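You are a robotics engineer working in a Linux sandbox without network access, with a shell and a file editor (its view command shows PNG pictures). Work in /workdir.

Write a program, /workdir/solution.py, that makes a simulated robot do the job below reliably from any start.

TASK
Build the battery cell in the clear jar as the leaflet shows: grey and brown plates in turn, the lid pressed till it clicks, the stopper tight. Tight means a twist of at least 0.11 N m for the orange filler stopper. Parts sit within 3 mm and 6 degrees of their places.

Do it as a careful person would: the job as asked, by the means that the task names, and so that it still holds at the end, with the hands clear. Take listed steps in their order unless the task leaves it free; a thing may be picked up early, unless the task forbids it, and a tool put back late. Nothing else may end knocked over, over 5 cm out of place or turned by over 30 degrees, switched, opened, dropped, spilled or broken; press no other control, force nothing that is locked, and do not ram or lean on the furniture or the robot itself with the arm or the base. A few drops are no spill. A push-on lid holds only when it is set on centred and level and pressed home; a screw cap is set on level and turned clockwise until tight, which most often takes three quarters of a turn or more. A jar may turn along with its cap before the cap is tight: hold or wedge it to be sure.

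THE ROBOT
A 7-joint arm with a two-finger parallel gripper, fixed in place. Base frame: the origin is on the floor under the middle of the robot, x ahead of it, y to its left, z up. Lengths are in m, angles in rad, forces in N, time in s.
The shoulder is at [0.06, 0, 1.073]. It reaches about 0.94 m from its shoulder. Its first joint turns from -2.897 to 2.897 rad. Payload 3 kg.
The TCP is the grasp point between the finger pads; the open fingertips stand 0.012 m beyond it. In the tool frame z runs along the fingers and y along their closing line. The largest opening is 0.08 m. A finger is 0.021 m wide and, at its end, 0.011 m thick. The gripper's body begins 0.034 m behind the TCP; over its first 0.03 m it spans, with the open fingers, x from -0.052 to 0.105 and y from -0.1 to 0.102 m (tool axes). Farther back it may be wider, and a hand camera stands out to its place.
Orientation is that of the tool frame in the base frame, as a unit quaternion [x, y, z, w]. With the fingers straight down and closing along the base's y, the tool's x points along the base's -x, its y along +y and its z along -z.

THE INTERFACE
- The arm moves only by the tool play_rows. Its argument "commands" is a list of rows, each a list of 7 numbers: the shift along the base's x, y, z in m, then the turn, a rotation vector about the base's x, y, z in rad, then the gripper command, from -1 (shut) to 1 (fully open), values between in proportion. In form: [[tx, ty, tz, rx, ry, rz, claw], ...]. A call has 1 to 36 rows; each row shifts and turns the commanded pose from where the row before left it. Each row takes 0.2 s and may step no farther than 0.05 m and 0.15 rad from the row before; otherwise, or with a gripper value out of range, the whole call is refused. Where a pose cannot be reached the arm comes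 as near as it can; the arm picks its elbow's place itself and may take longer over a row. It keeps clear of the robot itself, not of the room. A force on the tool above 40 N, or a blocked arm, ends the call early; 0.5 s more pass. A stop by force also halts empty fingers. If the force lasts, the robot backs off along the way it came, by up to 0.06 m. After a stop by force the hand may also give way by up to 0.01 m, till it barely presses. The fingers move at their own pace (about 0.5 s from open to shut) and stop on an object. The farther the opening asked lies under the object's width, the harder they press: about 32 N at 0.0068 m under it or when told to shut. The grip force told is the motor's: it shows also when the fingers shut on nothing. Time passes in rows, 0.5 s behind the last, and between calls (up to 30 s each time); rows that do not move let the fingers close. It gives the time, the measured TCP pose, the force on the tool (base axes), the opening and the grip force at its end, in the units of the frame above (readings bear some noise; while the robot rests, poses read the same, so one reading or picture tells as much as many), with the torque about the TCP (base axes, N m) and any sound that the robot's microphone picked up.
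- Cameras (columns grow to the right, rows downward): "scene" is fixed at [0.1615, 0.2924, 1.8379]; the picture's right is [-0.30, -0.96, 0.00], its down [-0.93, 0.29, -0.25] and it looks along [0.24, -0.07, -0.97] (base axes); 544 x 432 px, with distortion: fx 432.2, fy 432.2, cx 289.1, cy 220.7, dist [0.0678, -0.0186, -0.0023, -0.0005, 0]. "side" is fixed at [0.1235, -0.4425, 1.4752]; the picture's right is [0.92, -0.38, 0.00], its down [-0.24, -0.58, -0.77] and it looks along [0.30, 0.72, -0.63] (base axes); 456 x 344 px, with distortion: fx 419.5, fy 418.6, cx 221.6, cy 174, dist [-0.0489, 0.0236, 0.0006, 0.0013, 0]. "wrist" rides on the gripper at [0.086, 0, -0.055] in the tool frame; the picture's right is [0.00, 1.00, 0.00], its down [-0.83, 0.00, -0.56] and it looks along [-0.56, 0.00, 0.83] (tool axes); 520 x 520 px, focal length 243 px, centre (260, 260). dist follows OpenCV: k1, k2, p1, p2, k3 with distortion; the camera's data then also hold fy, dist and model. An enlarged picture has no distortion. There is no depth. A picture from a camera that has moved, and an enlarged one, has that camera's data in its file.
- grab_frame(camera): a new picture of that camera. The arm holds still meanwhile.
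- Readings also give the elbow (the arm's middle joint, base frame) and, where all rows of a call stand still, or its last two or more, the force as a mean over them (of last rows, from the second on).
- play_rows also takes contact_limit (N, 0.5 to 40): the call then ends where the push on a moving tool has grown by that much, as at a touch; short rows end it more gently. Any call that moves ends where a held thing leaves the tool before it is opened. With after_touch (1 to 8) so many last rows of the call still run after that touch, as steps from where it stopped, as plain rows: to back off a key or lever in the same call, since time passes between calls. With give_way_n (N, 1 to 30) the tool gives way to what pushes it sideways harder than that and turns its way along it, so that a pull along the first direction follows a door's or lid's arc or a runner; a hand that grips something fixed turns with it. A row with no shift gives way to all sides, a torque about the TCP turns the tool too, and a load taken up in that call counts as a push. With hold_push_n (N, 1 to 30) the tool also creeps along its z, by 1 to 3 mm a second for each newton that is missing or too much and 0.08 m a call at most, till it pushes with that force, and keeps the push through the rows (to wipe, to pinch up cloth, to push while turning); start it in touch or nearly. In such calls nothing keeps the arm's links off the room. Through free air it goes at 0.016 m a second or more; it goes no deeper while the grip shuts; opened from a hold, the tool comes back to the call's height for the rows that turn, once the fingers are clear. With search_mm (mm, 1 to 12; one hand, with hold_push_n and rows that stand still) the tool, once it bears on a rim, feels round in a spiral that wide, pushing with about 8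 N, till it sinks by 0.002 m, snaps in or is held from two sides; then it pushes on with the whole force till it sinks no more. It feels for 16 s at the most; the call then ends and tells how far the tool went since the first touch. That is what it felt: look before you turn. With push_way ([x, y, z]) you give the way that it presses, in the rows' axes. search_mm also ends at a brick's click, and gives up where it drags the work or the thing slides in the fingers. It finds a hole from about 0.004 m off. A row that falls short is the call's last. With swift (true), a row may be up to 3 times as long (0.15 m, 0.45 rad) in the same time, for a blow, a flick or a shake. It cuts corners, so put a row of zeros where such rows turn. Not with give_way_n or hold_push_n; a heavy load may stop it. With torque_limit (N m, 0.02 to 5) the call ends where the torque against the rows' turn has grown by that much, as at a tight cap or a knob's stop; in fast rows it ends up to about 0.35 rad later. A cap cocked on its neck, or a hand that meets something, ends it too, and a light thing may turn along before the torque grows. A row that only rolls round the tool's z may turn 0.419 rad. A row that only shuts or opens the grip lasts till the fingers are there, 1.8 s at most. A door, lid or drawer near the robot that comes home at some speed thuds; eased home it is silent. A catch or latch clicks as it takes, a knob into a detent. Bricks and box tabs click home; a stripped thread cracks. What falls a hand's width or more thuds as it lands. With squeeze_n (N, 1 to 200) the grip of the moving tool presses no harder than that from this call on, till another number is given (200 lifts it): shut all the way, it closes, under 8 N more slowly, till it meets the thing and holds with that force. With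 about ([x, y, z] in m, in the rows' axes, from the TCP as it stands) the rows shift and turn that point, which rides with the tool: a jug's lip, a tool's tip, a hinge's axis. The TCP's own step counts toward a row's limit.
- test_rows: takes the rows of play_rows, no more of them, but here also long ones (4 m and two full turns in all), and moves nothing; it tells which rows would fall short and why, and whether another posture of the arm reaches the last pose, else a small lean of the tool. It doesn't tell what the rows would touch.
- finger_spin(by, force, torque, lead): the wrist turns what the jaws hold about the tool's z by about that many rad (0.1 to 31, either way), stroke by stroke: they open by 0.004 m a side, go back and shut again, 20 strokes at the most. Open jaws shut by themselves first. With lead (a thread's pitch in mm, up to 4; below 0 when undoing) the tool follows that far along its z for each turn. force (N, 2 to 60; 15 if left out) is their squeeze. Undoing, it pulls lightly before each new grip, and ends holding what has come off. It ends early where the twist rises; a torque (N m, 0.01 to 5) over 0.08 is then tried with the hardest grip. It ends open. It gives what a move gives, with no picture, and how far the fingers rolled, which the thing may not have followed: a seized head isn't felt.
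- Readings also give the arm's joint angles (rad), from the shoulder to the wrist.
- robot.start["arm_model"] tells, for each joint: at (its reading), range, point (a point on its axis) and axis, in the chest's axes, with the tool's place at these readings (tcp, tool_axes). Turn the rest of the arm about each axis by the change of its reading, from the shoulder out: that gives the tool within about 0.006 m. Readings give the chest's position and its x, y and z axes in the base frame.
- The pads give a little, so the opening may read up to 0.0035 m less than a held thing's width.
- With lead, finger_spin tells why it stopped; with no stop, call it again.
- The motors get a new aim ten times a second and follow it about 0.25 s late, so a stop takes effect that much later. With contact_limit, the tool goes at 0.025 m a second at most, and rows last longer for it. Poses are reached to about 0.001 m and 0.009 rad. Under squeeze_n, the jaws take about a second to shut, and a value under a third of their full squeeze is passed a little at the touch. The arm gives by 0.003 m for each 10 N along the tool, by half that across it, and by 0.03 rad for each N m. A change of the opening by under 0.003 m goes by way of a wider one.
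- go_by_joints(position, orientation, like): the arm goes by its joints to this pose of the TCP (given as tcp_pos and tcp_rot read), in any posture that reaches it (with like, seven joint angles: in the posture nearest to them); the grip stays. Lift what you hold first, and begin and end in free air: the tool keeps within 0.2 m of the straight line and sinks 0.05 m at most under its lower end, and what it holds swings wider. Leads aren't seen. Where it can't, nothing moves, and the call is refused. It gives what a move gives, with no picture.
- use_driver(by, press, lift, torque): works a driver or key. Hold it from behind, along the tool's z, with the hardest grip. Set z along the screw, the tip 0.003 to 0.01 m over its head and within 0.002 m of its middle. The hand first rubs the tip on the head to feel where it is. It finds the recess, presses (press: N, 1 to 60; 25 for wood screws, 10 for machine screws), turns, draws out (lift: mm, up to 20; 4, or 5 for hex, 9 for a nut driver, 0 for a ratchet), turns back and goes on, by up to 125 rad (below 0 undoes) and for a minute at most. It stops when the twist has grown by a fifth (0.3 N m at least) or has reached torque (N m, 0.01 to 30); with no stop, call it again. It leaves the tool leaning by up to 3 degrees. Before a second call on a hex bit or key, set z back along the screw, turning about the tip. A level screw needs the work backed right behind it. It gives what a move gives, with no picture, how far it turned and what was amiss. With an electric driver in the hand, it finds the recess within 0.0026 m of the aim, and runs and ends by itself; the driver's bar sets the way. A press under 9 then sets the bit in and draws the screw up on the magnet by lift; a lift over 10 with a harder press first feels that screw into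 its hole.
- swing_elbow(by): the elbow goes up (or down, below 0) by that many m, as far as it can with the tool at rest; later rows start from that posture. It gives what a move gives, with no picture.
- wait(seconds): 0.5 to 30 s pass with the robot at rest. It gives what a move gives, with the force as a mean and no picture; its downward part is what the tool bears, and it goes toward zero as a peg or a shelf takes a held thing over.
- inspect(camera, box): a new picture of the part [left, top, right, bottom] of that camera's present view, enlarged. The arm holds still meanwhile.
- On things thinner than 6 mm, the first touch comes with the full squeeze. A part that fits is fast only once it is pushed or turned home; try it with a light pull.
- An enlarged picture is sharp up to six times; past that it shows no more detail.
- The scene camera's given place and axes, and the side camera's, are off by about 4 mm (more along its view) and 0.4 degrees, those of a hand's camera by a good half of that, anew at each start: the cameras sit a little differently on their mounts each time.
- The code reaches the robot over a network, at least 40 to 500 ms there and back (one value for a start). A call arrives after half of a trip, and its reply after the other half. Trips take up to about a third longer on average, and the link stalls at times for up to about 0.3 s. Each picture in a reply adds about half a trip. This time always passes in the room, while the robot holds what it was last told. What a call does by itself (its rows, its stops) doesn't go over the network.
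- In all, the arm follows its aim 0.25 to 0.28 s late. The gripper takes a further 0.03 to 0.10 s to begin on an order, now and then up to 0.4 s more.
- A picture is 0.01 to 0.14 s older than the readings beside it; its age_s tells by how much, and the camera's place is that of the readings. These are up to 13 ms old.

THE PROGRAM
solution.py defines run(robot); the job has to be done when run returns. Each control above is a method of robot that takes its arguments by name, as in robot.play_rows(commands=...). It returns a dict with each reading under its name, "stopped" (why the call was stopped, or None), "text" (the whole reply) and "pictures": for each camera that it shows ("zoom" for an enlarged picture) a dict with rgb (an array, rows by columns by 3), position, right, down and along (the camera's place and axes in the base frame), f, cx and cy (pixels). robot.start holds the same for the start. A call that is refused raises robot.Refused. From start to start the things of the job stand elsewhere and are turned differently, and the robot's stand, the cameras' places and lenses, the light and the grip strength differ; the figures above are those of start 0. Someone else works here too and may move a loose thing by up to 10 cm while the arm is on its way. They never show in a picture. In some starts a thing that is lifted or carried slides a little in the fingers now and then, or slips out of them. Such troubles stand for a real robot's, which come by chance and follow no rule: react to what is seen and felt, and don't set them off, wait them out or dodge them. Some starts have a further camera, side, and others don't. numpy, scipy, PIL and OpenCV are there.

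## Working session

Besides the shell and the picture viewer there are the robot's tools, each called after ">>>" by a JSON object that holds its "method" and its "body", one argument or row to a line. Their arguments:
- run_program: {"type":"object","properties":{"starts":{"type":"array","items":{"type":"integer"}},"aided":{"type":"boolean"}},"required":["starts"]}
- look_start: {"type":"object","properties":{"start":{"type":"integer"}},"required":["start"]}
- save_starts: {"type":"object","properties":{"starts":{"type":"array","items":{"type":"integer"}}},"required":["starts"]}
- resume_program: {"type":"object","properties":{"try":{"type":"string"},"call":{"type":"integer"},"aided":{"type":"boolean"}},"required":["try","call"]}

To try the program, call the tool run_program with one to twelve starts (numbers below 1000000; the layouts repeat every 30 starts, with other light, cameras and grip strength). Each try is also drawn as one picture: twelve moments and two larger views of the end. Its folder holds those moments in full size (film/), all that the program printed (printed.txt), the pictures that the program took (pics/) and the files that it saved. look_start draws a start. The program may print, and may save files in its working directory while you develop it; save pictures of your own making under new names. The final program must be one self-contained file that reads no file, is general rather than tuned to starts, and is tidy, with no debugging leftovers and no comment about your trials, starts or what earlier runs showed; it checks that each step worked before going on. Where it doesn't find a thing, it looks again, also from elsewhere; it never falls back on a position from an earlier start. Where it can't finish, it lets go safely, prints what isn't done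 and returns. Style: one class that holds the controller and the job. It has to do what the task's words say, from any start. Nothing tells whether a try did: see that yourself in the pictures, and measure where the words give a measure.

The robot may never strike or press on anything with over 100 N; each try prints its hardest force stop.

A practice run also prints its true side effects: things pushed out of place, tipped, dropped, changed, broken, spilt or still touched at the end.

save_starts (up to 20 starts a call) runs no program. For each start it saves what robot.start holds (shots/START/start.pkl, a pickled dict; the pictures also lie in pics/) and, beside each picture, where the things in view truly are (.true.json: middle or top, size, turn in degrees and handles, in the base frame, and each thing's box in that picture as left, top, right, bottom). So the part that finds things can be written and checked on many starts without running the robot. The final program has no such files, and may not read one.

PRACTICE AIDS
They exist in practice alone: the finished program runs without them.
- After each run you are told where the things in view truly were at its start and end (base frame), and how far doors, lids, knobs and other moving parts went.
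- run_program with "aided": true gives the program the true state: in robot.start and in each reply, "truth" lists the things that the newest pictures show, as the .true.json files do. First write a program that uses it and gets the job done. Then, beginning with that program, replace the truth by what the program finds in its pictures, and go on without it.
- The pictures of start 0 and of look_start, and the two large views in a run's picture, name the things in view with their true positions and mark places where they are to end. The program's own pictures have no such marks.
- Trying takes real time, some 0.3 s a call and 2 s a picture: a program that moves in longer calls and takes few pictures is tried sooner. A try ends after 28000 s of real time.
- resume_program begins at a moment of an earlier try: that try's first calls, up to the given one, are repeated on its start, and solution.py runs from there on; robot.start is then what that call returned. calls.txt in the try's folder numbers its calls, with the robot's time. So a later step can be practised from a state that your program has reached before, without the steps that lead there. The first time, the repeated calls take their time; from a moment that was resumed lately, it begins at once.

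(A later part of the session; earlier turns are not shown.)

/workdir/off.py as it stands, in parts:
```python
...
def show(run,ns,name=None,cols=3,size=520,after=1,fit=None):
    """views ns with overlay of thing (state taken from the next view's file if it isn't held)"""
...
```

```bash
cd /workdir; cat src/e_find.py; cat devrun.py off.py drops.py sm
```

```text
    # ------------------------------------------------------------------ finding things

    def look(self, thing=None, margin=0.015):
        """A picture from the wrist camera, enlarged round a thing if one is given."""
        if thing is not None:
            self.wrist.given = self.tool @ self.mount
            pixels, depth = self.project(self.wrist, place(thing.pose, thing.shape.corners))
            size = self.wrist.rgb.shape[0]
            half = min(max(np.ptp(pixels, axis=0).max() / 2 + margin * self.wrist.f / depth.mean(), 44), size / 2)
            centre = np.clip((pixels.min(0) + pixels.max(0)) / 2, half, size - half)
            box = [int(edge) for edge in (*(centre - half), *(centre + half))]
            view = self.view_of(self.robot.inspect(camera="wrist", box=box)["pictures"]["zoom"])
        else:
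            view = self.view_of(self.robot.grab_frame(camera="wrist")["pictures"]["wrist"])
        self.tool = view.given @ np.linalg.inv(self.mount)
        return view

    def bearing(self, point):
        return np.arctan2(*(point - self.shoulder)[1::-1])

    def face(self, point, distance, heading, lean=0.0):
        """Takes the camera to look at a point, as nearly as it can from this distance, heading and lean."""
        changes = np.array(list(product(range(-90, 91, 15), range(-45, 16, 15), (0, 0.03, 0.07, 0.12))))
        changes = changes[np.argsort((changes / [40, 20, 0.04]) ** 2 @ np.ones(3))]
        tools = np.array([pose(turn=Z * (heading + turn * DEG)) @ pose(turn=Y * (lean + tip * DEG)) @ DOWN for turn, tip, _ in changes])
        cameras = tools @ self.mount
        tools[:, :3, 3] = point - cameras[:, :3, 3] - cameras[:, :3, 2] * (distance + changes[:, 2:])
        for some in np.array_split(tools, 8):
            joints, reachable = self.inverse(some)
            for tool in some[reachable & (self.gaps(some, joints) > 0.03)][:3]:
                if self.route(tool, 0.025):
                    return self.travel(tool, 0.01)
        raise RuntimeError("there is no place to look from")

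    def learn_table_shade(self, view):
        """Colours are judged against the table's: it is the bluest large surface in sight."""
        logs = np.log(view.rgb[:330].reshape(-1, 3) + 4)
        blueness = logs[:, 2] - logs[:, 1]
        blue = blueness > np.quantile(blueness, 0.9) - 0.025
        self.table_shade = np.median(logs[blue], axis=0)

    def work_bearing(self):
        """The direction in which the wooden fixtures stand, from the scene camera."""
        view = self.view_of(self.robot.start["pictures"]["scene"])
        self.learn_table_shade(view)
        view.hand = []
        seen = self.evidence(view, [])
        wood = cv2.erode(seen.gain[1:-1, 1:-1, WOOD], np.ones((2, 2))).ravel() > 0.5
        if wood.sum() < 20:
            return self.work
        eye, rays = self.rays(view, seen.pixels[wood])
        return self.bearing(np.mean(eye + rays * (self.table - eye[2]) / rays[:, 2:], axis=0))

    def overview(self, turns, radius=0.42):
        """Wide pictures of the table from high up, at these bearings from the middle of the work."""
        views = []
        for bearing in self.work + np.array(turns):
            above = self.shoulder + [radius * np.cos(bearing), radius * np.sin(bearing), 0.07]
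            self.travel(pose(above, Z * bearing) @ DOWN, 0.01)
            views.append(self.look())
        return views

    def samples(self, thing, view):
        """Pixels strewn over a thing, the colours that the models put there, and whether nothing hides the thing there."""
        pixels = self.project(view, place(thing.pose, thing.shape.spots))[0].round()
        pixels = pixels[np.all((pixels >= 0) & (pixels < view.rgb.shape[1::-1]), axis=1)]
        _, colour, _, owner = self.trace(view, pixels, [thing] + [other for other in self.placed() if other is not thing])
        return pixels.astype(int), colour, owner == 0

    def plausible(self, thing, views):
        """Whether a fair part of the thing shows in some view, and it is not behind the leaflet."""
        for other in self.placed():
            x, y, _ = place(np.linalg.inv(other.pose), self.middle(thing)[None])[0]
            if other.kind == "leaflet" and other is not thing and y > 0 and abs(x) < other.shape.corners[:, 0].max() + 0.03:
                return False
        return max(self.samples(thing, view)[2].sum() for view in views) > 0.25 * len(thing.shape.spots)

    def judge(self, thing, views):
        """The share of the thing's pixels that have the colour they should have; 0 if red and blue are swapped."""
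        agreement, marks = [[0]], [[0]]
        for view in views:
            pixels, colour, shown = self.samples(thing, view)
            (column, row), colour = pixels[shown & (colour < ANY)].T, colour[shown & (colour < ANY)]
            chance = self.chances(view.rgb[row, column])
            agreement.append(chance[np.arange(len(row)), colour])
            marks += [(chance[:, own] - chance[:, other])[colour == own] for own, other in ((RED, BLUE), (BLUE, RED))]
        return np.concatenate(agreement).mean() * (np.concatenate(marks).mean() > -0.1)

    def find(self, thing, views, rests, near=None, hints=()):
        """Gives the thing the pose that suits the views best, of those hunted and those hinted at.
        Returns its merit, 0 if none will do."""
        thing.pose = None
        maps = [self.evidence(view, self.placed()) for view in views]
        found = []
        for thing.pose in [*hints, *self.hunt(thing.shape, maps, rests, near)]:
            support = self.fit(thing, views, spread(5, 0.5, 0.01, 5) if rests else spread(5, 5, 8, 8), 6 * MM)
            (gathered,), (most,) = self.colour_score(thing.shape, thing.pose[None], maps, by_pixels=not rests)
            share = self.judge(thing, views)
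            self.log("  cand", thing.name, self.middle(thing) * 1000, round(gathered / most, 2), round(support, 2), round(share, 2), self.plausible(thing, views))
            gathered = max(gathered, most * (support * share - 0.25))  # clear edges make up for doubtful colours
            if gathered > 0.15 * most and support > 0.38 and share > 0.3 and self.plausible(thing, views):
                found.append(SimpleNamespace(pose=thing.pose, middle=self.middle(thing), gathered=gathered,
                                             merit=(gathered / most + 2 * support) / 3))
        for entry in found:
            nearby = [other.gathered for other in found if np.linalg.norm(other.middle - entry.middle) < thing.shape.radius]
            entry.merit *= (entry.gathered / max(nearby)) ** 0.35 * (entry.gathered / max(other.gathered for other in found)) ** 0.15
        best = max(found, key=lambda entry: entry.merit, default=SimpleNamespace(pose=None, merit=0))
        self.log("find", thing.name, rests is None, np.sort([e.merit * 100 for e in found])[::-1], best.merit and best.middle * 1000)
        thing.pose = best.pose
        return best.merit

    def must_find(self, thing, views):
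        """Finds a fixture, if need be with further pictures from elsewhere."""
        for turns, radius in (((), 0), ((-0.3, 0.3), 0.55), ((-1, 1), 0.42)):
            views += self.overview(turns, radius)
            if self.find(thing, views, RESTS[thing.kind]):
                return
        raise RuntimeError(f"the {thing.name} is not to be seen")

    def survey(self):
        """Finds everything on the table, and measures the jar and the camera's mount closely."""
        self.things = {}
        self.work = self.work_bearing()
        views = self.overview((-0.5, 0, 0.5))
        self.learn_table_shade(views[1])
        self.find(self.add("leaflet", "leaflet"), views, RESTS["leaflet"])
        racks = [self.add(kind, kind) for kind in ("brown rack", "grey rack")]
        for rack in racks:
            rack.shape = self.loaded_shape(rack, self.slots(rack))
            self.must_find(rack, views)
        self.must_find(self.add("base", "base"), views)
        self.measure_jar()
        for rack in racks:
            self.stock(rack, views)
        self.table_views = views = views[:3] + self.overview((0.4, 0, -0.4), 0.62)
        for kind in ("lid", "stopper", "rest", "short strap", "long strap"):
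            self.find(self.add(kind, kind), views, RESTS[kind])
        stopper = self.things["stopper"]
        if stopper.pose is None:
            self.search(stopper, [])
        elif np.linalg.norm(self.middle(stopper) - self.middle(self.things["jar"])) < 0.14:
            self.study(stopper)
        return True

    def measure_jar(self):
        base = self.things["base"]
        jar = self.add("jar", "jar", base.pose @ pose(12 * MM * Z))
        target = self.middle(jar) + 0.02 * Z
        sides = [jar.pose @ pose(turn=Z * quarter * np.pi / 2) for quarter in range(4)]
        facing = max((np.arctan2(side[1, 1], side[0, 1]) for side in sides), key=lambda a: np.cos(a - self.bearing(target)))
        views = []
        for stations in (((-70, 0), (0, -25), (0, 25), (70, 0)), ((130, 0), (180, 0))):
            for turn, lean in stations:
                self.face(target, 0.17, facing + turn * DEG, lean * DEG)
                views.append(self.look(jar))
            gathered, most = self.colour_score(jar.shape, np.array(sides), [self.evidence(view, []) for view in views])
            jar.pose = sides[gathered.argmax()]
            self.log("labels", gathered / most)
            if (gathered / most)[gathered.argmax()] > 0.1:
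                break
        base.pose = jar.pose @ pose(-12 * MM * Z)
        start = jar.pose
        self.fit(base, views, spread(5, 3, 0.01, 2), 10 * MM, calibrate=True)
        jar.pose = base.pose @ pose(12 * MM * Z)
        support = self.fit(jar, views, spread(1.5, 2, 0.02, 1), 2.5 * MM, calibrate=True)
        self.log("jar", support, difference(start, jar.pose) / spread(1, 1, 1, 1), difference(np.eye(4), self.mount_error) / spread(1, 1, 1, 1))
        if support < 0.4:
            raise RuntimeError("the jar can't be measured")
        self.jar_home = jar.pose
        base.pose = jar.pose @ pose(-12 * MM * Z)
        for thing in self.placed():
            if thing is not jar and thing is not base:
                thing.pose = shifted(thing.pose, Z * (base.pose[2, 3] - self.table))
        self.table = base.pose[2, 3]
        self.work = self.bearing(target)

    def slots(self, rack):
        """The poses of plates in a rack, in its frame."""
        count = round(np.ptp(SHAPES[rack.kind].corners[:, 1]) / 0.04)
        return [pose([0, 0.04 * (k - (count - 1) / 2), 0.006]) for k in range(count)]

    def loaded_shape(self, rack, plates):
        """A rack together with plates at these poses in it."""
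        solids = SHAPES[rack.kind.replace("rack", "plate")].solids
        return make_shape(*SHAPES[rack.kind].solids,
                          *[(colour, place(at, corners * MM) / MM) for at in plates for colour, corners in solids])

    def stock(self, rack, views):
        """Looks closely at a rack and enters its plates."""
        middle = self.middle(rack)
        heading = min((np.arctan2(*(rack.pose[1::-1, 1] * side)) for side in (1, -1)), key=lambda a: -np.cos(a - self.bearing(middle)))
        self.face(middle, 0.28, heading)
        close = [self.look(rack)]
        flips = np.array([rack.pose, rack.pose @ pose(turn=Z * np.pi)])
        supports = []
        for k in (0, 1):
            rack.pose = flips[k]
            supports.append(self.fit(rack, close, spread(5, 0.5, 0.05, 2), 8 * MM) + self.judge(rack, close))
            flips[k] = rack.pose
        self.log("stock", rack.name, supports)
        rack.pose, rack.shape = flips[np.argmax(supports)], SHAPES[rack.kind]
        kind = rack.kind.replace("rack", "plate")
        for number, slot in enumerate(self.slots(rack), 1):
            plate = self.add(f"{kind} {number}", kind, rack.pose @ slot)
            plate.rack, plate.slot = rack, slot

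    def confirm(self, thing, doubt, reach, earlier=()):
        """Takes a picture of a thing where it should be and refines its pose, also by `earlier` views.
        Returns the view, or None if the thing isn't there."""
        before, view = thing.pose, self.look(thing)
        support = self.fit(thing, [view], doubt, reach)
        share = self.judge(thing, [view])
        self.log("confirm", thing.name, round(support, 2), round(share, 2), difference(before, thing.pose) / spread(1, 1, 1, 1))
        if support < 0.35 or share < 0.5:
            thing.pose = before
            return None
        if earlier:
            self.fit(thing, [view, *earlier], doubt, 2 * MM)
        self.refit(self.things["jar"], view)
        return view

    def refit(self, thing, view):
        """Follows a thing that may have shifted a little, as the jar does in its base."""
        last = thing.pose
        if thing.kind == "jar":
            thing.pose = self.jar_home
        clues = self.edge_clues(thing, view, 2 * MM)
        if not clues or len(clues.points) < 60 or self.fit(thing, [view], spread(0.6, 0.05, 0.01, 0.5), 2 * MM) < 0.45:
            thing.pose = last

    def views_round(self, point, distance, thing=None):
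        """Pictures of a place from three sides."""
        views = []
        for turn in (-55, 0, 55):
            self.face(point, distance, self.bearing(point) + turn * DEG)
            views.append(self.look(thing, 0.04))
        return views

    def vacant(self, thing, slots, room):
        """Those of the slots that have no other plate within `room`."""
        taken = np.array([place(other.pose, CENTRE_OF_PLATE)[0] for other in self.placed() if "plate" in other.kind and other is not thing] + [-Z])
        return [slot for slot in slots if np.linalg.norm(taken - place(self.where(slot), CENTRE_OF_PLATE), axis=1).min() > room]

    def free_slots(self, thing):
        """The berths that a plate's rack has free."""
        if "plate" not in thing.kind:
            return []
        rack = self.things[thing.kind.replace("plate", "rack")]
        return self.vacant(thing, [berth for slot in self.slots(rack) for berth in berths(rack.name, slot[:3, 3] / MM, 0, 20, 2)], 0.02)

    def recognise(self, plate, views):
        """Whether a plate stands in a slot. Little of its colour shows there, so this goes by its edges."""
        found = []
        for slot in self.free_slots(plate) + self.vacant(plate, JAR_SLOTS, 4 * MM):
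            plate.pose = self.where(slot)
            found.append((self.fit(plate, views, spread(0.8, 0.5, 1, 0.8), 2.5 * MM) * self.judge(plate, views), plate.pose))
        clarity, plate.pose = max(found, key=lambda entry: entry[0])
        self.log("recognise", plate.name, np.sort([f[0] * 100 for f in found])[:-4:-1], self.middle(plate) * 1000)
        return clarity > 0.52

    def locate(self, thing, views, near, hints=()):
        """Finds a thing however it lies; the postures in which it can rest on the table are favoured."""
        if "plate" in thing.kind and self.recognise(thing, views):
            return True
        found = [(self.find(thing, views, None, near, hints), thing.pose)]
        found += [(self.find(thing, views, [rest], near) * 1.04, thing.pose) for rest in RESTS[thing.kind]]
        thing.pose = max(found, key=lambda entry: entry[0])[1]
        return thing.pose is not None

    def study(self, thing):
        """Looks at a thing closely to tell how it lies."""
        middle = self.middle(thing)
        return self.locate(thing, self.views_round(middle, 0.22, thing), (middle, 0.06), [thing.pose])

    def follow_rack(self, rack):
        """Finds a rack anew with the plates that stand in it. True if it has been moved."""
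        plates, before = [thing for thing in self.things.values() if thing.rack is rack], rack.pose
        views = self.views_round(self.middle(rack), 0.38)
        for plate in plates:
            plate.pose = None
        rack.shape = self.loaded_shape(rack, [plate.slot for plate in plates])
        if not self.find(rack, views, RESTS[rack.kind], (before[:3, 3], 0.15), [before]):
            rack.pose = before
        if rack.pose[:3, 0] @ before[:3, 0] < 0:
            rack.pose = rack.pose @ pose(turn=Z * np.pi)
        rack.shape = SHAPES[rack.kind]
        for plate in plates:
            plate.pose = rack.pose @ plate.slot
        return np.abs(place(rack.pose, rack.shape.corners) - place(before, rack.shape.corners)).max() > 4 * MM

    def search(self, thing, seats):
        """Finds a thing that is not where it was: first round its last place, then all over the table."""
        self.set_opening(max(self.opening, 0.03))
        if thing.rack and self.follow_rack(thing.rack):
            return
        thing.rack = thing.pose = None
        if thing.last is not None:
            hints = [at for at in map(self.where, seats[:2]) if np.linalg.norm((at[:3, 3] - thing.last)[:2]) < 0.06]
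            views = self.views_round(np.r_[thing.last[:2], self.table + 0.04], 0.33)
            if self.locate(thing, views, (thing.last, 0.2), hints) and self.study(thing):
                return
        for turns, radius in (((-0.6, 0, 0.6), 0.42), ((0.45, 0, -0.45), 0.62), ((-1.1, 1.1), 0.5)):
            if self.locate(thing, self.overview(turns, radius), None) and self.study(thing):
                return
        raise RuntimeError(f"the {thing.name} is not to be seen")
"""dev wrapper: logs to file, saves views, compares with truth when aided"""
import sys,pickle,contextlib,traceback,time,importlib.util
import numpy as np
np.set_printoptions(precision=1,suppress=True,linewidth=200,legacy='1.25')
def make(cell):
    class Dev(cell.CellBuilder):
        n=0
        def log(s,*w): print(f'[{s.n}|{getattr(s,"now",0):.0f}]',*[round(float(x),4) if isinstance(x,(float,np.floating)) else x for x in w],flush=True)
        def note(s,r):
            s.now=r['time']
            if r.get('stopped') and 'as much as was asked' not in r['stopped']: s.log('STOPPED',r['stopped'][:150])
            if r.get('heard'): s.log('HEARD',r['heard'])
            return super().note(r)
        def view_of(s,pic):
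            v=super().view_of(pic); s.n+=1
            d=dict(pic); d.update(tool=s.tool,width=s.width,state=dict(mount_error=s.mount_error,table=s.table,table_shade=s.table_shade,things={k:(t.kind,t.pose) for k,t in s.things.items()},held=s.held and s.held.thing.name))
            pickle.dump(d,open(f'v{s.n}.pkl','wb')); return v
    return Dev
def main(robot,job=None,patch=None):
    with open('log.txt','w') as f, contextlib.redirect_stdout(f):
        t=time.time()
        try:
            spec=importlib.util.spec_from_file_location('cell','/workdir/cell.py'); cell=importlib.util.module_from_spec(spec); spec.loader.exec_module(cell)
            D=make(cell)
            if patch: D=patch(D,cell)
            c=D(robot); job(c,cell) if job else c.run()
        except Exception: traceback.print_exc(file=f)
        print('real',round(time.time()-t),'cpu',round(time.process_time()))
"""offline helpers"""
import sys,pickle,glob,os,re
sys.path.insert(0,'/workdir')
import numpy as np, cv2
os.system('cd /workdir; cat src/[a-z]_*.py > cell.py')
from cell import *
np.set_printoptions(precision=2,suppress=True,linewidth=170)
def blank(start=0):
    class R: pass
    r=R(); r.start=pickle.load(open(f'/workdir/shots/{start%30 if start%30<20 else 0}/start.pkl','rb'))
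    return CellBuilder(r)
def load(c,f):
    d=pickle.load(open(f,'rb'))
    if 'tool' in d: c.tool=d['tool']
    else: c.tool=np.eye(4); c.tool[:3,:3]=d['R']; c.tool[:3,3]=d['p']
    c.width=d['width']; v=c.view_of(d); v.raw=d; return v
def add(c,name,kind,T):
    t=SimpleNamespace(name=name,kind=kind,shape=SHAPES[kind],pose=T); c.things[name]=t; return t
KIND={'grey negative plate':'grey plate','brown positive plate':'brown plate','long post strap':'long strap','short post strap':'short strap','black cell lid':'lid','orange filler stopper':'stopper','grey plate board':'grey rack','brown plate board':'brown rack','vent rest':'rest','clear cell jar':'jar','leaflet':'leaflet'}
def truth_pose(t):
    k=KIND[t['name']]; R=pose(turn=Z*t['yaw']*DEG+(Z*np.pi if k=='grey plate' else 0))
    if t.get('tilt',0)>80 and k=='stopper': R=R@pose(turn=Y*np.pi/2)
    if k=='leaflet': return shifted(R,[*t['centre'][:2],.74])
    return shifted(R@pose(-SHAPES[k].middle),t['centre'])
def from_truth(c,T):
    c.things={}
    for i,t in enumerate(T):
        k=KIND[t['name']]
        if k not in SHAPES: continue
        th=add(c,k+(str(i) if 'plate' in k else ''),k,truth_pose(t))
        if k=='jar': add(c,'base','base',shifted(th.pose,-12*MM*Z))
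def draw(c,v,things,scale=1):
    im=cv2.resize(np.clip(v.rgb,0,255).astype(np.uint8)[...,::-1].copy(),None,fx=scale,fy=scale,interpolation=cv2.INTER_CUBIC)
    for t in things:
        cl=c.edge_clues(t,v,1.2*MM)
        if not cl: continue
        uv,_=c.project(v,cl.points); ok=(cl.strengths*np.exp(-.5*(cl.offsets/2/cl.blur[:,None])**2)).max(1)
        for p,o in zip(uv,ok): cv2.circle(im,tuple(np.round(((p+.5)*scale-.5)*16).astype(int)),18,(0,255,0) if o>.4 else (255,0,255),-1,cv2.LINE_AA,4)
    return im
def grid(ims,cols,out='/tmp/a.png',size=None):
    if size: ims=[cv2.resize(i,(size,size*i.shape[0]//i.shape[1]),interpolation=cv2.INTER_AREA) for i in ims]
    h=max(i.shape[0] for i in ims);w=max(i.shape[1] for i in ims); S=np.zeros((h*((len(ims)+cols-1)//cols),w*cols,3),np.uint8)
    for k,i in enumerate(ims): S[k//cols*h:k//cols*h+i.shape[0],k%cols*w:k%cols*w+i.shape[1]]=i
    cv2.imwrite(out,S)
def err(T,U,mid=np.zeros(3)):
    d=difference(T@pose(mid),U@pose(mid)); return np.r_[d[:3]/MM,d[3:]/DEG]
def restore(c,f):
    v=load(c,f); s=v.raw['state']; c.mount_error=s['mount_error']; c.table=s['table']; c.table_shade=s['table_shade']; c.things={}
    for k,(kind,T) in s['things'].items(): c.add(k,kind,T)
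    return v
COL=np.uint8([(200,160,120),(60,150,220),(130,130,130),(10,10,10),(30,40,100),(210,240,240),(0,0,255),(255,0,0),(0,140,255)])
def labels(c,v):
    ch=c.chances(v.rgb); im=COL[ch.argmax(-1)].copy(); im[ch.max(-1)<.5]=(255,0,255); return im
def tint(c,rgb):
    l=np.log(rgb+4)-c.table_shade; return np.stack([l[...,0]-l[...,1],l[...,2]-l[...,1],l.mean(-1)],-1)
def show(run,ns,name=None,cols=3,size=520,after=1,fit=None):
    """views ns with overlay of thing (state taken from the next view's file if it isn't held)"""
    c=blank(int(re.findall(r'start(\d+)',run)[0])); ims=[]
    for n in ns:
        v=restore(c,f'runs/{run}/v{n}.pkl'); held=v.raw['state']['held']
        nm=name or held
        if nm and nm!=held and os.path.exists(f'runs/{run}/v{n+after}.pkl'):
            T=pickle.load(open(f'runs/{run}/v{n+after}.pkl','rb'))['state']['things'][nm][1]
            if T is not None and pickle.load(open(f'runs/{run}/v{n+after}.pkl','rb'))['state']['held']!=nm: c.things[nm].pose=T
        th=[c.things[nm]] if nm and c.things[nm].pose is not None else []
        if fit and th: print(n,c.fit(th[0],[v],*fit))
        im=draw(c,v,th,size/v.rgb.shape[0]); cv2.putText(im,str(n),(5,22),0,.7,(0,255,255),2); ims.append(im)
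    grid(ims,cols)
def scene(s):
    import truths
    c=blank(s); T=truths.things(s); c.things={}; n={}
    for t in T:
        k=KIND[t['name']]; n[k]=n.get(k,0)+1
        P=truth_pose(t)
        th=c.add(k+(f' {n[k]}' if 'plate' in k else ''),k,P)
        if k=='jar': c.add('base','base',shifted(P,-12*MM*Z))
    for col in ('grey','brown'):
        pl=[t for t in c.placed() if t.kind==col+' plate']
        if col+' rack' not in c.things and pl:
            P=pl[0].pose.copy(); P[:3,3]=np.mean([t.pose[:3,3] for t in pl],0)-6*MM*Z; c.add(col+' rack',col+' rack',P)
    return c
def states(run):
    n=1
    while os.path.exists(f'/workdir/runs/{run}/v{n}.pkl'):
        yield n,pickle.load(open(f'/workdir/runs/{run}/v{n}.pkl','rb'))['state']; n+=1
def surveyed(run):
    c=blank(int(re.findall(r'start(\d+)',run)[0]))
    n=next(n for n,s in states(run) if 'long strap' in s['things']); restore(c,f'runs/{run}/v{n}.pkl'); return c
"""dev only: opens the fingers on the way to practise recovery"""
import numpy as np, os, re
def patcher(p_lift,p_travel,kinds=None,seed=0):
    def patch(D,m):
        class P(D):
            rng=None; fuse=None; seen=set()
            def hold(s,thing,at,hang=False):
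                super().hold(thing,at,hang)
                if s.rng is None: s.rng=np.random.default_rng(int(abs(s.things['lid'].pose[0,3])*1e3)+seed)
                s.fuse=None
                if thing.name not in s.seen and (kinds is None or thing.kind in kinds):
                    s.seen.add(thing.name); u=s.rng.random()
                    s.fuse=0 if u<p_lift else 1 if u<p_lift+p_travel else None
            def follow(s,poses,**o):
                if s.held and s.fuse is not None:
                    if s.fuse==0:
                        s.fuse=None; k=int(s.rng.integers(min(2,len(poses)),len(poses)+1))
                        super().follow(poses[:k],**o); s.log('INJECT',s.held.thing.name,k,len(poses),s.tool[:3,3]*1e3)
                        w=(s.width+.012)/.04-1
                        s.note(s.robot.play_rows(commands=[[0]*6+[w],[0]*6+[w],[0]*6+[w],[0]*6+[-1],[0]*6+[-1],[0]*6+[-1]]))
                        return super().follow(poses[k:],**o)
                    s.fuse-=1
                return super().follow(poses,**o)
        return P
    return patch
#!/bin/bash
# compact summary of troubles
for d in runs/$1_start*; do echo "== ${d#runs/}"; grep -h "INJECT\|Trying\|Giving\|STOPPED\|HEARD\|Error\|could not\|built\|^real\|spin\|height\|unscrew" $d/log.txt | grep -v "twist at the wrist rose to the torque asked for$" | sed 's/the twist at the wrist rose to the torque asked for/rose/; s/Trying again, as //' | cut -c1-${2:-90} | uniq -c | sed 's/^ *//; s/^1 //' | head -${3:-14} | tr '\n' ';'; echo; done
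```

```bash
cd /workdir; grep -v "  cand" runs/026_start62/log.txt | cut -c1-170 | sed -n 20,110p; ls runs/026_start62 | grep -v pkl
```

```text
[19|138] recognise grey plate 5 [62.2 45.8  4.2] [446.6 360.7 792.1]
[22|154] recognise grey plate 5 [78.2 49.8  0. ] [446.6 361.2 792.9]
[22|154] plan grey plate 5 3.26 (0.014, array([ 0.,  0., -1.]), 'jar')
[23|159] confirm grey plate 5 0.84 0.99 [ 0.1 -0.2 -0.3 -0.2  0.1 -0.1]
[24|163] confirm grey plate 5 0.79 0.99 [-0.1 -0.1  0.1 -0.1  0.2 -0.1]
[24|167] grip grey plate 5 0.0136 [-0.8  0.1 -0.6  0.2  0.1  0.3]
[25|169] held grey plate 5 [0.81, 0.76] 0.96 [-0.1  0.   0.  -0.1  0.  -0.1]
[25|169] plan grey plate 5 1.9 (0.0136, array([ 0., -0., -1.]), 'jar')
[26|173] held grey plate 5 [0.77, 0.72] 0.95 [ 0.1  0.1 -0.1  0.1 -0.   0.1]
[26|182] lower grey plate 5 6 -0.6 [-0.7  0.7  1.7] 
[27|186] confirm grey plate 5 0.59 0.97 [-0.9 -0.1  0.  -0.2  0.3 -0.1]
[27|186] seated grey plate 5 [-0.5  0.  -0.6 -0.1  0.7 -0.2]
[27|186] plan brown plate 1 1.76 (0.014, array([ 0.,  0., -1.]), 'jar')
[28|190] confirm brown plate 1 0.91 0.98 [ 0.6 -0.1 -0.3  0.2 -0.   0.1]
[29|193] confirm brown plate 1 0.9 0.96 [-0.3  0.1  0.1  0.1  0.2  0. ]
[29|199] grip brown plate 1 0.0134 [-0.8 -0.2  0.7 -0.1  0.  -0.1]
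[30|201] held brown plate 1 [0.9, 0.85] 0.99 [-0.1  0.2 -0.2 -0.   0.  -0.3]
[30|201] plan brown plate 1 1.57 (0.0134, array([ 0.,  0., -1.]), 'jar')
[30|205] INJECT brown plate 1 10 11 [483.7 124.1 963.2]
Trying again, as the brown plate 1 slipped out of the fingers.
[33|220] recognise brown plate 1 [7.1 2.5 2.1] [482.6 151.1 807.8]
[33|220] find brown plate 1 True [] 0
[33|220] find brown plate 1 False [] 0
[33|220] find brown plate 1 False [] 0
[36|252] recognise brown plate 1 [14.4 11.8  7.2] [399.3 -13.7 792.8]
[36|252] find brown plate 1 True [] 0
[36|252] find brown plate 1 False [] 0
[36|252] find brown plate 1 False [] 0
[39|288] recognise brown plate 1 [49.6  0.   0. ] [484.5 150.7 807.4]
[39|288] find brown plate 1 True [] 0
[39|288] find brown plate 1 False [] 0
[39|288] find brown plate 1 False [] 0
[41|325] recognise brown plate 1 [0. 0. 0.] [399.5 -13.6 792.8]
[41|325] find brown plate 1 True [] 0
[41|325] find brown plate 1 False [] 0
[41|325] find brown plate 1 False [] 0
Trying again, as the brown plate 1 is not to be seen.
[44|351] recognise brown plate 1 [7.2 2.6 2.1] [482.5 150.8 807.4]
[44|351] find brown plate 1 True [] 0
[44|351] find brown plate 1 False [] 0
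[44|351] find brown plate 1 False [] 0
[47|382] recognise brown plate 1 [11.4  9.4  7.1] [399.2 -13.8 792.8]
[47|382] find brown plate 1 True [] 0
[47|382] find brown plate 1 False [] 0
[47|382] find brown plate 1 False [] 0
[50|413] recognise brown plate 1 [38.2  0.   0. ] [483.4 149.9 807.5]
[50|413] find brown plate 1 True [] 0
[50|413] find brown plate 1 False [] 0
[50|413] find brown plate 1 False [] 0
[52|448] recognise brown plate 1 [0. 0. 0.] [399.5 -13.6 792.8]
[52|448] find brown plate 1 True [] 0
[52|448] find brown plate 1 False [] 0
[52|448] find brown plate 1 False [43.] [  750.6 -1526.9   741.8]
Trying again, as there is no place to look from.
[52|448] plan brown plate 1 inf None
[52|448] plan brown plate 2 1.75 (0.014, array([ 0.,  0., -1.]), 'jar')
[53|465] confirm brown plate 2 0.91 0.98 [ 0.5 -0.1 -0.4  0.1 -0.1  0.1]
[54|469] confirm brown plate 2 0.9 0.97 [-0.   0.2  0.   0.1  0.2 -0. ]
[54|473] grip brown plate 2 0.0135 [ 0.5  0.2 -0.1 -0.2 -0.  -0.2]
[55|475] held brown plate 2 [0.87, 0.82] 0.99 [-0.1  0.1 -0.1  0.1  0.1 -0.1]
[55|475] plan brown plate 2 1.79 (0.0135, array([ 0.,  0., -1.]), 'jar')
[55|479] INJECT brown plate 2 8 11 [485.5 116.2 990.8]
[56|485] held brown plate 2 [0.5, 0.84] 1.0 [ 1.3  0.5 -3.8 -0.4  1.2 -0.1]
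Trying again, as the hand met something (stopped in row 4: the force on the tool changed by as much as was asked; the commanded pose now lies on the row's line, as far al
[57|487] held brown plate 2 [0.88, 0.83] 1.0 [ 0.5  0.2 -0.  -0.1  0.3 -0.1]
[57|487] plan brown plate 2 2.98 (0.0135, array([ 0.,  0., -1.]), 'jar')
[58|490] held brown plate 2 [0.91, 0.86] 1.0 [ 0.  -0.1  0.   0.1  0.  -0. ]
Trying again, as the hand met something (stopped in row 3: the force on the tool changed by as much as was asked; the commanded pose now lies on the row's line, as far al
[59|492] held brown plate 2 [0.91, 0.86] 1.0 [ 0.2  0.1 -0.  -0.1  0.1 -0.1]
[59|492] plan brown plate 2 2.98 (0.0135, array([ 0.,  0., -1.]), 'jar')
[60|494] held brown plate 2 [0.86, 0.81] 1.0 [-0.1 -0.1  0.   0.1 -0.1 -0.2]
Trying again, as the hand met something (stopped in row 3: the force on the tool changed by as much as was asked; the commanded pose now lies on the row's line, as far al
[61|497] held brown plate 2 [0.89, 0.84] 1.0 [ 0.1  0.1  0.  -0.1  0.1 -0.1]
[61|497] plan brown plate 2 2.98 (0.0135, array([ 0.,  0., -1.]), 'jar')
[62|499] held brown plate 2 [0.89, 0.84] 1.0 [-0.  -0.1  0.   0.1 -0.   0. ]
Trying again, as the hand met something (stopped in row 3: the force on the tool changed by as much as was asked; the commanded pose now lies on the row's line, as far al
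[63|501] held brown plate 2 [0.88, 0.83] 1.0 [ 0.3  0.1 -0.  -0.1  0.2  0.1]
[63|501] plan brown plate 2 2.99 (0.0135, array([ 0.,  0., -1.]), 'jar')
[64|504] held brown plate 2 [0.89, 0.84] 1.0 [ 0.  -0.2  0.   0.1  0.1 -0.1]
Trying again, as the hand met something (stopped in row 4: the force on the tool changed by as much as was asked; the commanded pose now lies on the row's line, as far al
[65|506] held brown plate 2 [0.89, 0.84] 1.0 [ 0.4  0.1 -0.  -0.1  0.2 -0. ]
[65|506] plan brown plate 2 3.0 (0.0135, array([ 0.,  0., -1.]), 'jar')
[66|508] held brown plate 2 [0.88, 0.83] 1.0 [ 0.1 -0.1  0.   0.1  0.1 -0.1]
Trying again, as the hand met something (stopped in row 3: the force on the tool changed by as much as was asked; the commanded pose now lies on the row's line, as far al
[67|510] held brown plate 2 [0.9, 0.85] 1.0 [-0.   0.1 -0.1 -0.1 -0.1  0.1]
[67|510] plan brown plate 2 3.0 (0.0135, array([ 0.,  0., -1.]), 'jar')
[68|513] held brown plate 2 [0.88, 0.83] 1.0 [-0.  -0.1 -0.   0.  -0.   0. ]
Trying again, as the hand met something (stopped in row 3: the force on the tool changed by as much as was asked; the commanded pose now lies on the row's line, as far al
[69|515] held brown plate 2 [0.9, 0.86] 1.0 [ 0.  0.  0. -0.  0.  0.]
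[69|515] plan brown plate 2 3.01 (0.0135, array([ 0.,  0., -1.]), 'jar')
[70|518] held brown plate 2 [0.88, 0.83] 1.0 [ 0.  -0.1  0.   0.1  0.1 -0.1]
calls.txt
film
film.png
log.txt
pics
printed.txt
solution.py
```

```bash
cd /workdir; cat > /tmp/t.py <<'E'
from off import *
show('026_start62',[31,32,33,38,39,56],'jar',cols=3,size=480)
E
python3 - < /tmp/t.py
```

```text
(no output)
```

View /tmp/a.png

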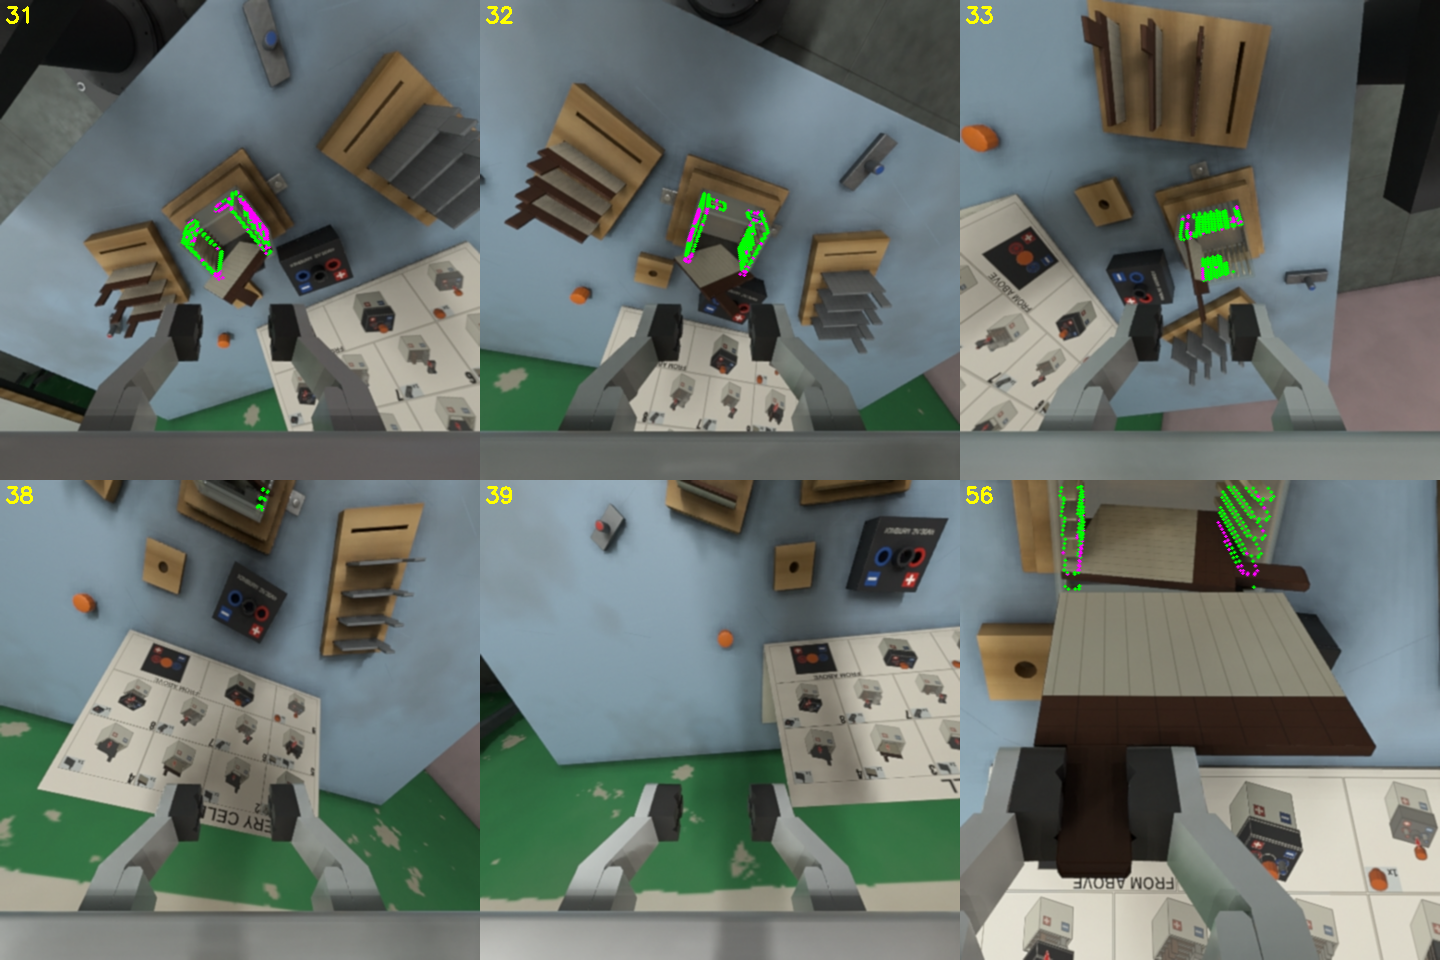

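```bash
cd /workdir; grep "^\[33|" runs/026_start62/log.txt | cut -c1-150; cat reg.py
```

```text
[33|220] recognise brown plate 1 [7.1 2.5 2.1] [482.6 151.1 807.8]
[33|220]   cand brown plate 1 [483.1 153.8 803.9] -0.37 0.12 0.02 False
[33|220]   cand brown plate 1 [481.4 147.1 809. ] -0.33 0.16 0.01 False
[33|220]   cand brown plate 1 [491.6 265.7 973. ] 0.11 0.04 0.58 True
[33|220]   cand brown plate 1 [645.2  67.9 955.7] 0.22 0.08 0.73 True
[33|220]   cand brown plate 1 [594.7 141.8 958.3] 0.18 0.23 0.79 True
[33|220]   cand brown plate 1 [709.8 103.2 921.8] 0.23 0.27 0.93 True
[33|220]   cand brown plate 1 [506.  264.  946.4] 0.14 0.07 0.51 True
[33|220]   cand brown plate 1 [607.8 157.  956.3] 0.21 0.26 0.89 True
[33|220]   cand brown plate 1 [590.2 149.3 952.9] 0.21 0.28 0.86 True
[33|220]   cand brown plate 1 [706.3 203.9 912.2] 0.17 0.12 0.87 True
[33|220] find brown plate 1 True [] 0
[33|220]   cand brown plate 1 [471.8 177.  742. ] 0.68 0.0 0.0 False
[33|220]   cand brown plate 1 [475.1 179.8 742. ] 0.52 0.0 0.0 False
[33|220]   cand brown plate 1 [429.6   1.8 741.8] 0.0 0.12 0.07 False
[33|220]   cand brown plate 1 [472.5 187.6 742. ] 0.42 0.43 0.25 False
[33|220]   cand brown plate 1 [431.2  -9.  742. ] 0.32 0.0 0.25 False
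[33|220]   cand brown plate 1 [459.7 -20.4 742. ] 0.29 0.38 0.06 False
[33|220] find brown plate 1 False [] 0
[33|220]   cand brown plate 1 [458.6 187.5 741.8] -0.16 0.11 0.0 False
[33|220]   cand brown plate 1 [471.7 181.  742. ] 0.32 0.0 0.0 False
[33|220]   cand brown plate 1 [428.7 -17.5 742. ] 0.22 0.0 0.0 False
[33|220]   cand brown plate 1 [463.6 191.5 742. ] 0.47 0.0 0.5 False
[33|220]   cand brown plate 1 [424.1 -18.2 742. ] 0.91 0.0 0.0 False
[33|220]   cand brown plate 1 [457.6 -15.6 740.8] -0.24 0.31 0.06 False
[33|220] find brown plate 1 False [] 0
"""regression of recorded searches: python3 - < reg.py with env PART=0/1"""
from off import *
import time
def cases(pats):
    for f in sorted(sum([glob.glob(f'runs/{p}_start*/log.txt') for p in pats],[])):
        run=f.split('/')[1]; L=open(f).read().split('\n'); started=False; seen=[]; 
        for i,l in enumerate(L):
            if ' plan ' in l: started=True
            m=re.match(r'\[(\d+)\|\d+\] (?:find|recognise) (.*?) (True|\[)',l)
            if m and started and 'rack' not in m[2] and ' False' not in l and (not seen or seen[-1][0]!=int(m[1])):
                n,name=int(m[1]),m[2]; seen.append((n,))
                # truth: state at the last confirm before the next grip
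                T=None
                for j in range(i,len(L)):
                    g=re.match(r'\[(\d+)\|\d+\] grip '+name,L[j])
                    if g: T=pickle.load(open(f'runs/{run}/v{g[1]}.pkl','rb'))['state']['things'][name][1]; break
                if (run,name)==('025_start44','grey plate 2'): T=6
                if (run,name)==('025_start45','brown plate 3'): T=5
                if T is not None: yield run,n,name,T
def check(run,n,name,T,verbose=False):
    c=blank(int(run.split('start')[1])); V=[restore(c,f'runs/{run}/v{k}.pkl') for k in (n-2,n-1,n)]
    if verbose: c.log=lambda *w: print(*w)
    t=c.things[name]
    if isinstance(T,int): T=c.where(STEPS[T][1][0])
    mid=place(T,t.shape.middle[None])[0]; close=t.pose is not None
    if close and np.linalg.norm(c.middle(t)-mid)>.06: near=(c.middle(t),.06); want=None
    else: near=(mid+[.01,.01,0],.06 if close else .2); want=T
    ok=c.locate(t,V,near,[t.pose] if close else [])
    if want is None: return 'ok' if not ok else 'FALSE'
    if not ok: return 'MISSED'+('c' if close else 'f')
    P,Q=place(t.pose,t.shape.corners),place(T,t.shape.corners); e=cdist(P,Q).min(1).max()/MM
    return 'ok' if e<(5 if close else 12) or (not close and np.linalg.norm(c.middle(t)-mid)<.04) else f'OFF{"c" if close else "f"}{e:.0f}'
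if __name__=='__main__':
    part=int(os.environ['PART']); out=[]
    for k,(run,n,name,T) in enumerate(cases(os.environ.get('RUNS','018 020 023 024 025').split())):
        if k%2==part and (name!='stopper' or k%3==0):
            r=check(run,n,name,T); out.append(r)
            if r!='ok': print(run,n,name,r,flush=True)
    print(out.count('ok'),'of',len(out))
```

```bash
cd /workdir; grep -v "  cand\| find \| confirm\| held\| lower" runs/026_start61/log.txt | cut -c1-150 | sed -n 8,85p
```

```text
[19|158] INJECT grey plate 5 3 4 [ 67.1 692.  866.5]
Trying again, as the grey plate 5 slipped out of the fingers.
[22|172] recognise grey plate 5 [27.9 20.2  7. ] [ 79.6 669.8 791.7]
[25|205] recognise grey plate 5 [41.  27.3  0. ] [ 79.1 669.8 792.8]
[25|205] plan grey plate 5 inf None
[25|205] plan grey plate 4 2.04 (0.014, array([ 0.,  0., -1.]), 'jar')
[27|236] grip grey plate 4 0.0136 [-0.1  1.1 -0.6 -0.1  0.   0.1]
[28|238] plan grey plate 4 1.97 (0.0136, array([ 0.,  0., -1.]), 'jar')
[28|241] INJECT grey plate 4 7 12 [221.8 627.6 964.2]
Trying again, as the grey plate 4 slipped out of the fingers.
[31|255] recognise grey plate 4 [49.4 23.7 10.6] [ 78.9 669.4 792.7]
[34|292] recognise grey plate 4 [36.5  5.1  0.1] [ 79.4 671.  791.9]
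[34|292] plan grey plate 4 inf None
[34|292] plan grey plate 5 inf None
[34|292] plan grey plate 3 5.43 (0.014, array([ 0. , -0.3, -1. ]), 'jar')
[36|324] grip grey plate 3 0.0133 [ 0.4 -0.7  0.6  0.2 -0.2 -0.1]
[37|327] plan grey plate 3 2.53 (0.0133, array([ 0. , -0.3, -1. ]), 'jar')
[37|330] INJECT grey plate 3 6 9 [267.5 604.8 957.2]
Trying again, as the grey plate 3 slipped out of the fingers.
[40|344] recognise grey plate 3 [29.8 24.2 12.8] [ 78.4 670.2 793. ]
[43|378] recognise grey plate 3 [1.7 0.9 0.4] [147.5 705.7 792.8]
[43|378] plan grey plate 3 inf None
[43|378] plan grey plate 4 inf None
[43|378] plan grey plate 5 inf None
[43|378] plan grey plate 2 2.0 (0.014, array([ 0.,  0., -1.]), 'jar')
[45|409] grip grey plate 2 0.0135 [ 0.1 -1.1  0.2  0.2 -0.1  0.2]
[46|412] plan grey plate 2 1.95 (0.0135, array([-0.,  0., -1.]), 'jar')
[48|428] seated grey plate 2 [-0.1  0.2 -0.4 -0.5  0.5 -0.2]
[48|428] hemmed 0.3719 False
[48|428] plan brown plate 1 1.69 (0.014, array([ 0.,  0., -1.]), 'jar')
[50|443] grip brown plate 1 0.0137 [-0.8  0.2  0.2 -0.1  0.2 -0.3]
[50|444] INJECT brown plate 1 2 4 [496.8 343.3 856.3]
Trying again, as the brown plate 1 slipped out of the fingers.
[53|461] recognise brown plate 1 [66.  57.1  2.5] [476.5 357.4 792.4]
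[56|479] recognise brown plate 1 [78.5 62.   0. ] [476.1 357.5 792.7]
[56|479] plan brown plate 1 2.06 (0.014, array([ 0.,  0., -1.]), 'jar')
[58|492] grip brown plate 1 0.0136 [-0.2  0.  -0.1 -0.1  0.3  0.3]
[59|494] plan brown plate 1 1.78 (0.0136, array([-0., -0., -1.]), 'jar')
[61|511] seated brown plate 1 [-0.1 -0.5 -0.1 -0.1 -0.1  0.1]
[61|511] hemmed 0.3707 False
[61|511] plan brown plate 2 1.7 (0.014, array([ 0.,  0., -1.]), 'jar')
[63|526] grip brown plate 2 0.0134 [-0.3 -0.9  0.8 -0.1 -0.3 -0. ]
[64|528] plan brown plate 2 1.54 (0.0134, array([ 0.,  0., -1.]), 'jar')
[64|531] INJECT brown plate 2 3 12 [517.  377.2 983. ]
[64|533] HEARD thud
Trying again, as the brown plate 2 slipped out of the fingers.
[67|546] recognise brown plate 2 [67.9 59.5 13.8] [497.8 390.6 792. ]
[70|563] recognise brown plate 2 [74.9 59.5  3.7] [497.4 390.6 793. ]
[70|563] plan brown plate 2 2.38 (0.014, array([ 0.,  0., -1.]), 'jar')
[72|575] grip brown plate 2 0.0137 [-0.2 -0.4  0.1 -0.2 -0.2  0.3]
[73|577] plan brown plate 2 1.77 (0.0137, array([ 0., -0., -1.]), 'jar')
[75|593] seated brown plate 2 [ 1.  -0.3 -0.1  1.5 -1.5  0.2]
[75|593] hemmed 0.3726 False
[75|593] plan grey plate 3 inf None
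[75|593] plan grey plate 4 inf None
[75|593] plan grey plate 5 inf None
[75|593] plan grey plate 1 2.0 (0.014, array([ 0.,  0., -1.]), 'jar')
[77|610] grip grey plate 1 0.0136 [ 0.4 -0.1  0.3 -0.2 -0.3  0.1]
[78|612] plan grey plate 1 1.81 (0.0136, array([-0., -0., -1.]), 'jar')
[78|616] INJECT grey plate 1 8 13 [251.6 595.9 997.3]
[78|618] HEARD thud
Trying again, as the grey plate 1 slipped out of the fingers.
[81|629] recognise grey plate 1 [40.7 35.5 18.1] [ 78.5 669.8 792.7]
[84|667] recognise grey plate 1 [11.  10.9  0.5] [148.2 706.5 792.8]
[84|667] plan grey plate 1 inf None
[84|667] plan grey plate 3 inf None
[84|667] plan grey plate 4 inf None
[84|667] plan grey plate 5 inf None
Trying again, as the grey plate 1 can't be taken as it lies.
[87|696] recognise grey plate 1 [35.5 18.  16.8] [ 78.5 670.2 792.2]
[90|732] recognise grey plate 1 [11.3 10.6  0.5] [148.7 706.  792.7]
[90|732] plan grey plate 3 inf None
[90|732] plan grey plate 4 inf None
[90|732] plan grey plate 5 inf None
[90|732] plan grey plate 1 inf None
Trying again, as the grey plate 1 can't be taken as it lies.
[93|765] recognise grey plate 1 [35.3 16.7 16.4] [ 78.5 670.1 791.8]
[96|800] recognise grey plate 1 [11.  10.7  0.5] [148.1 706.6 792.8]
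```

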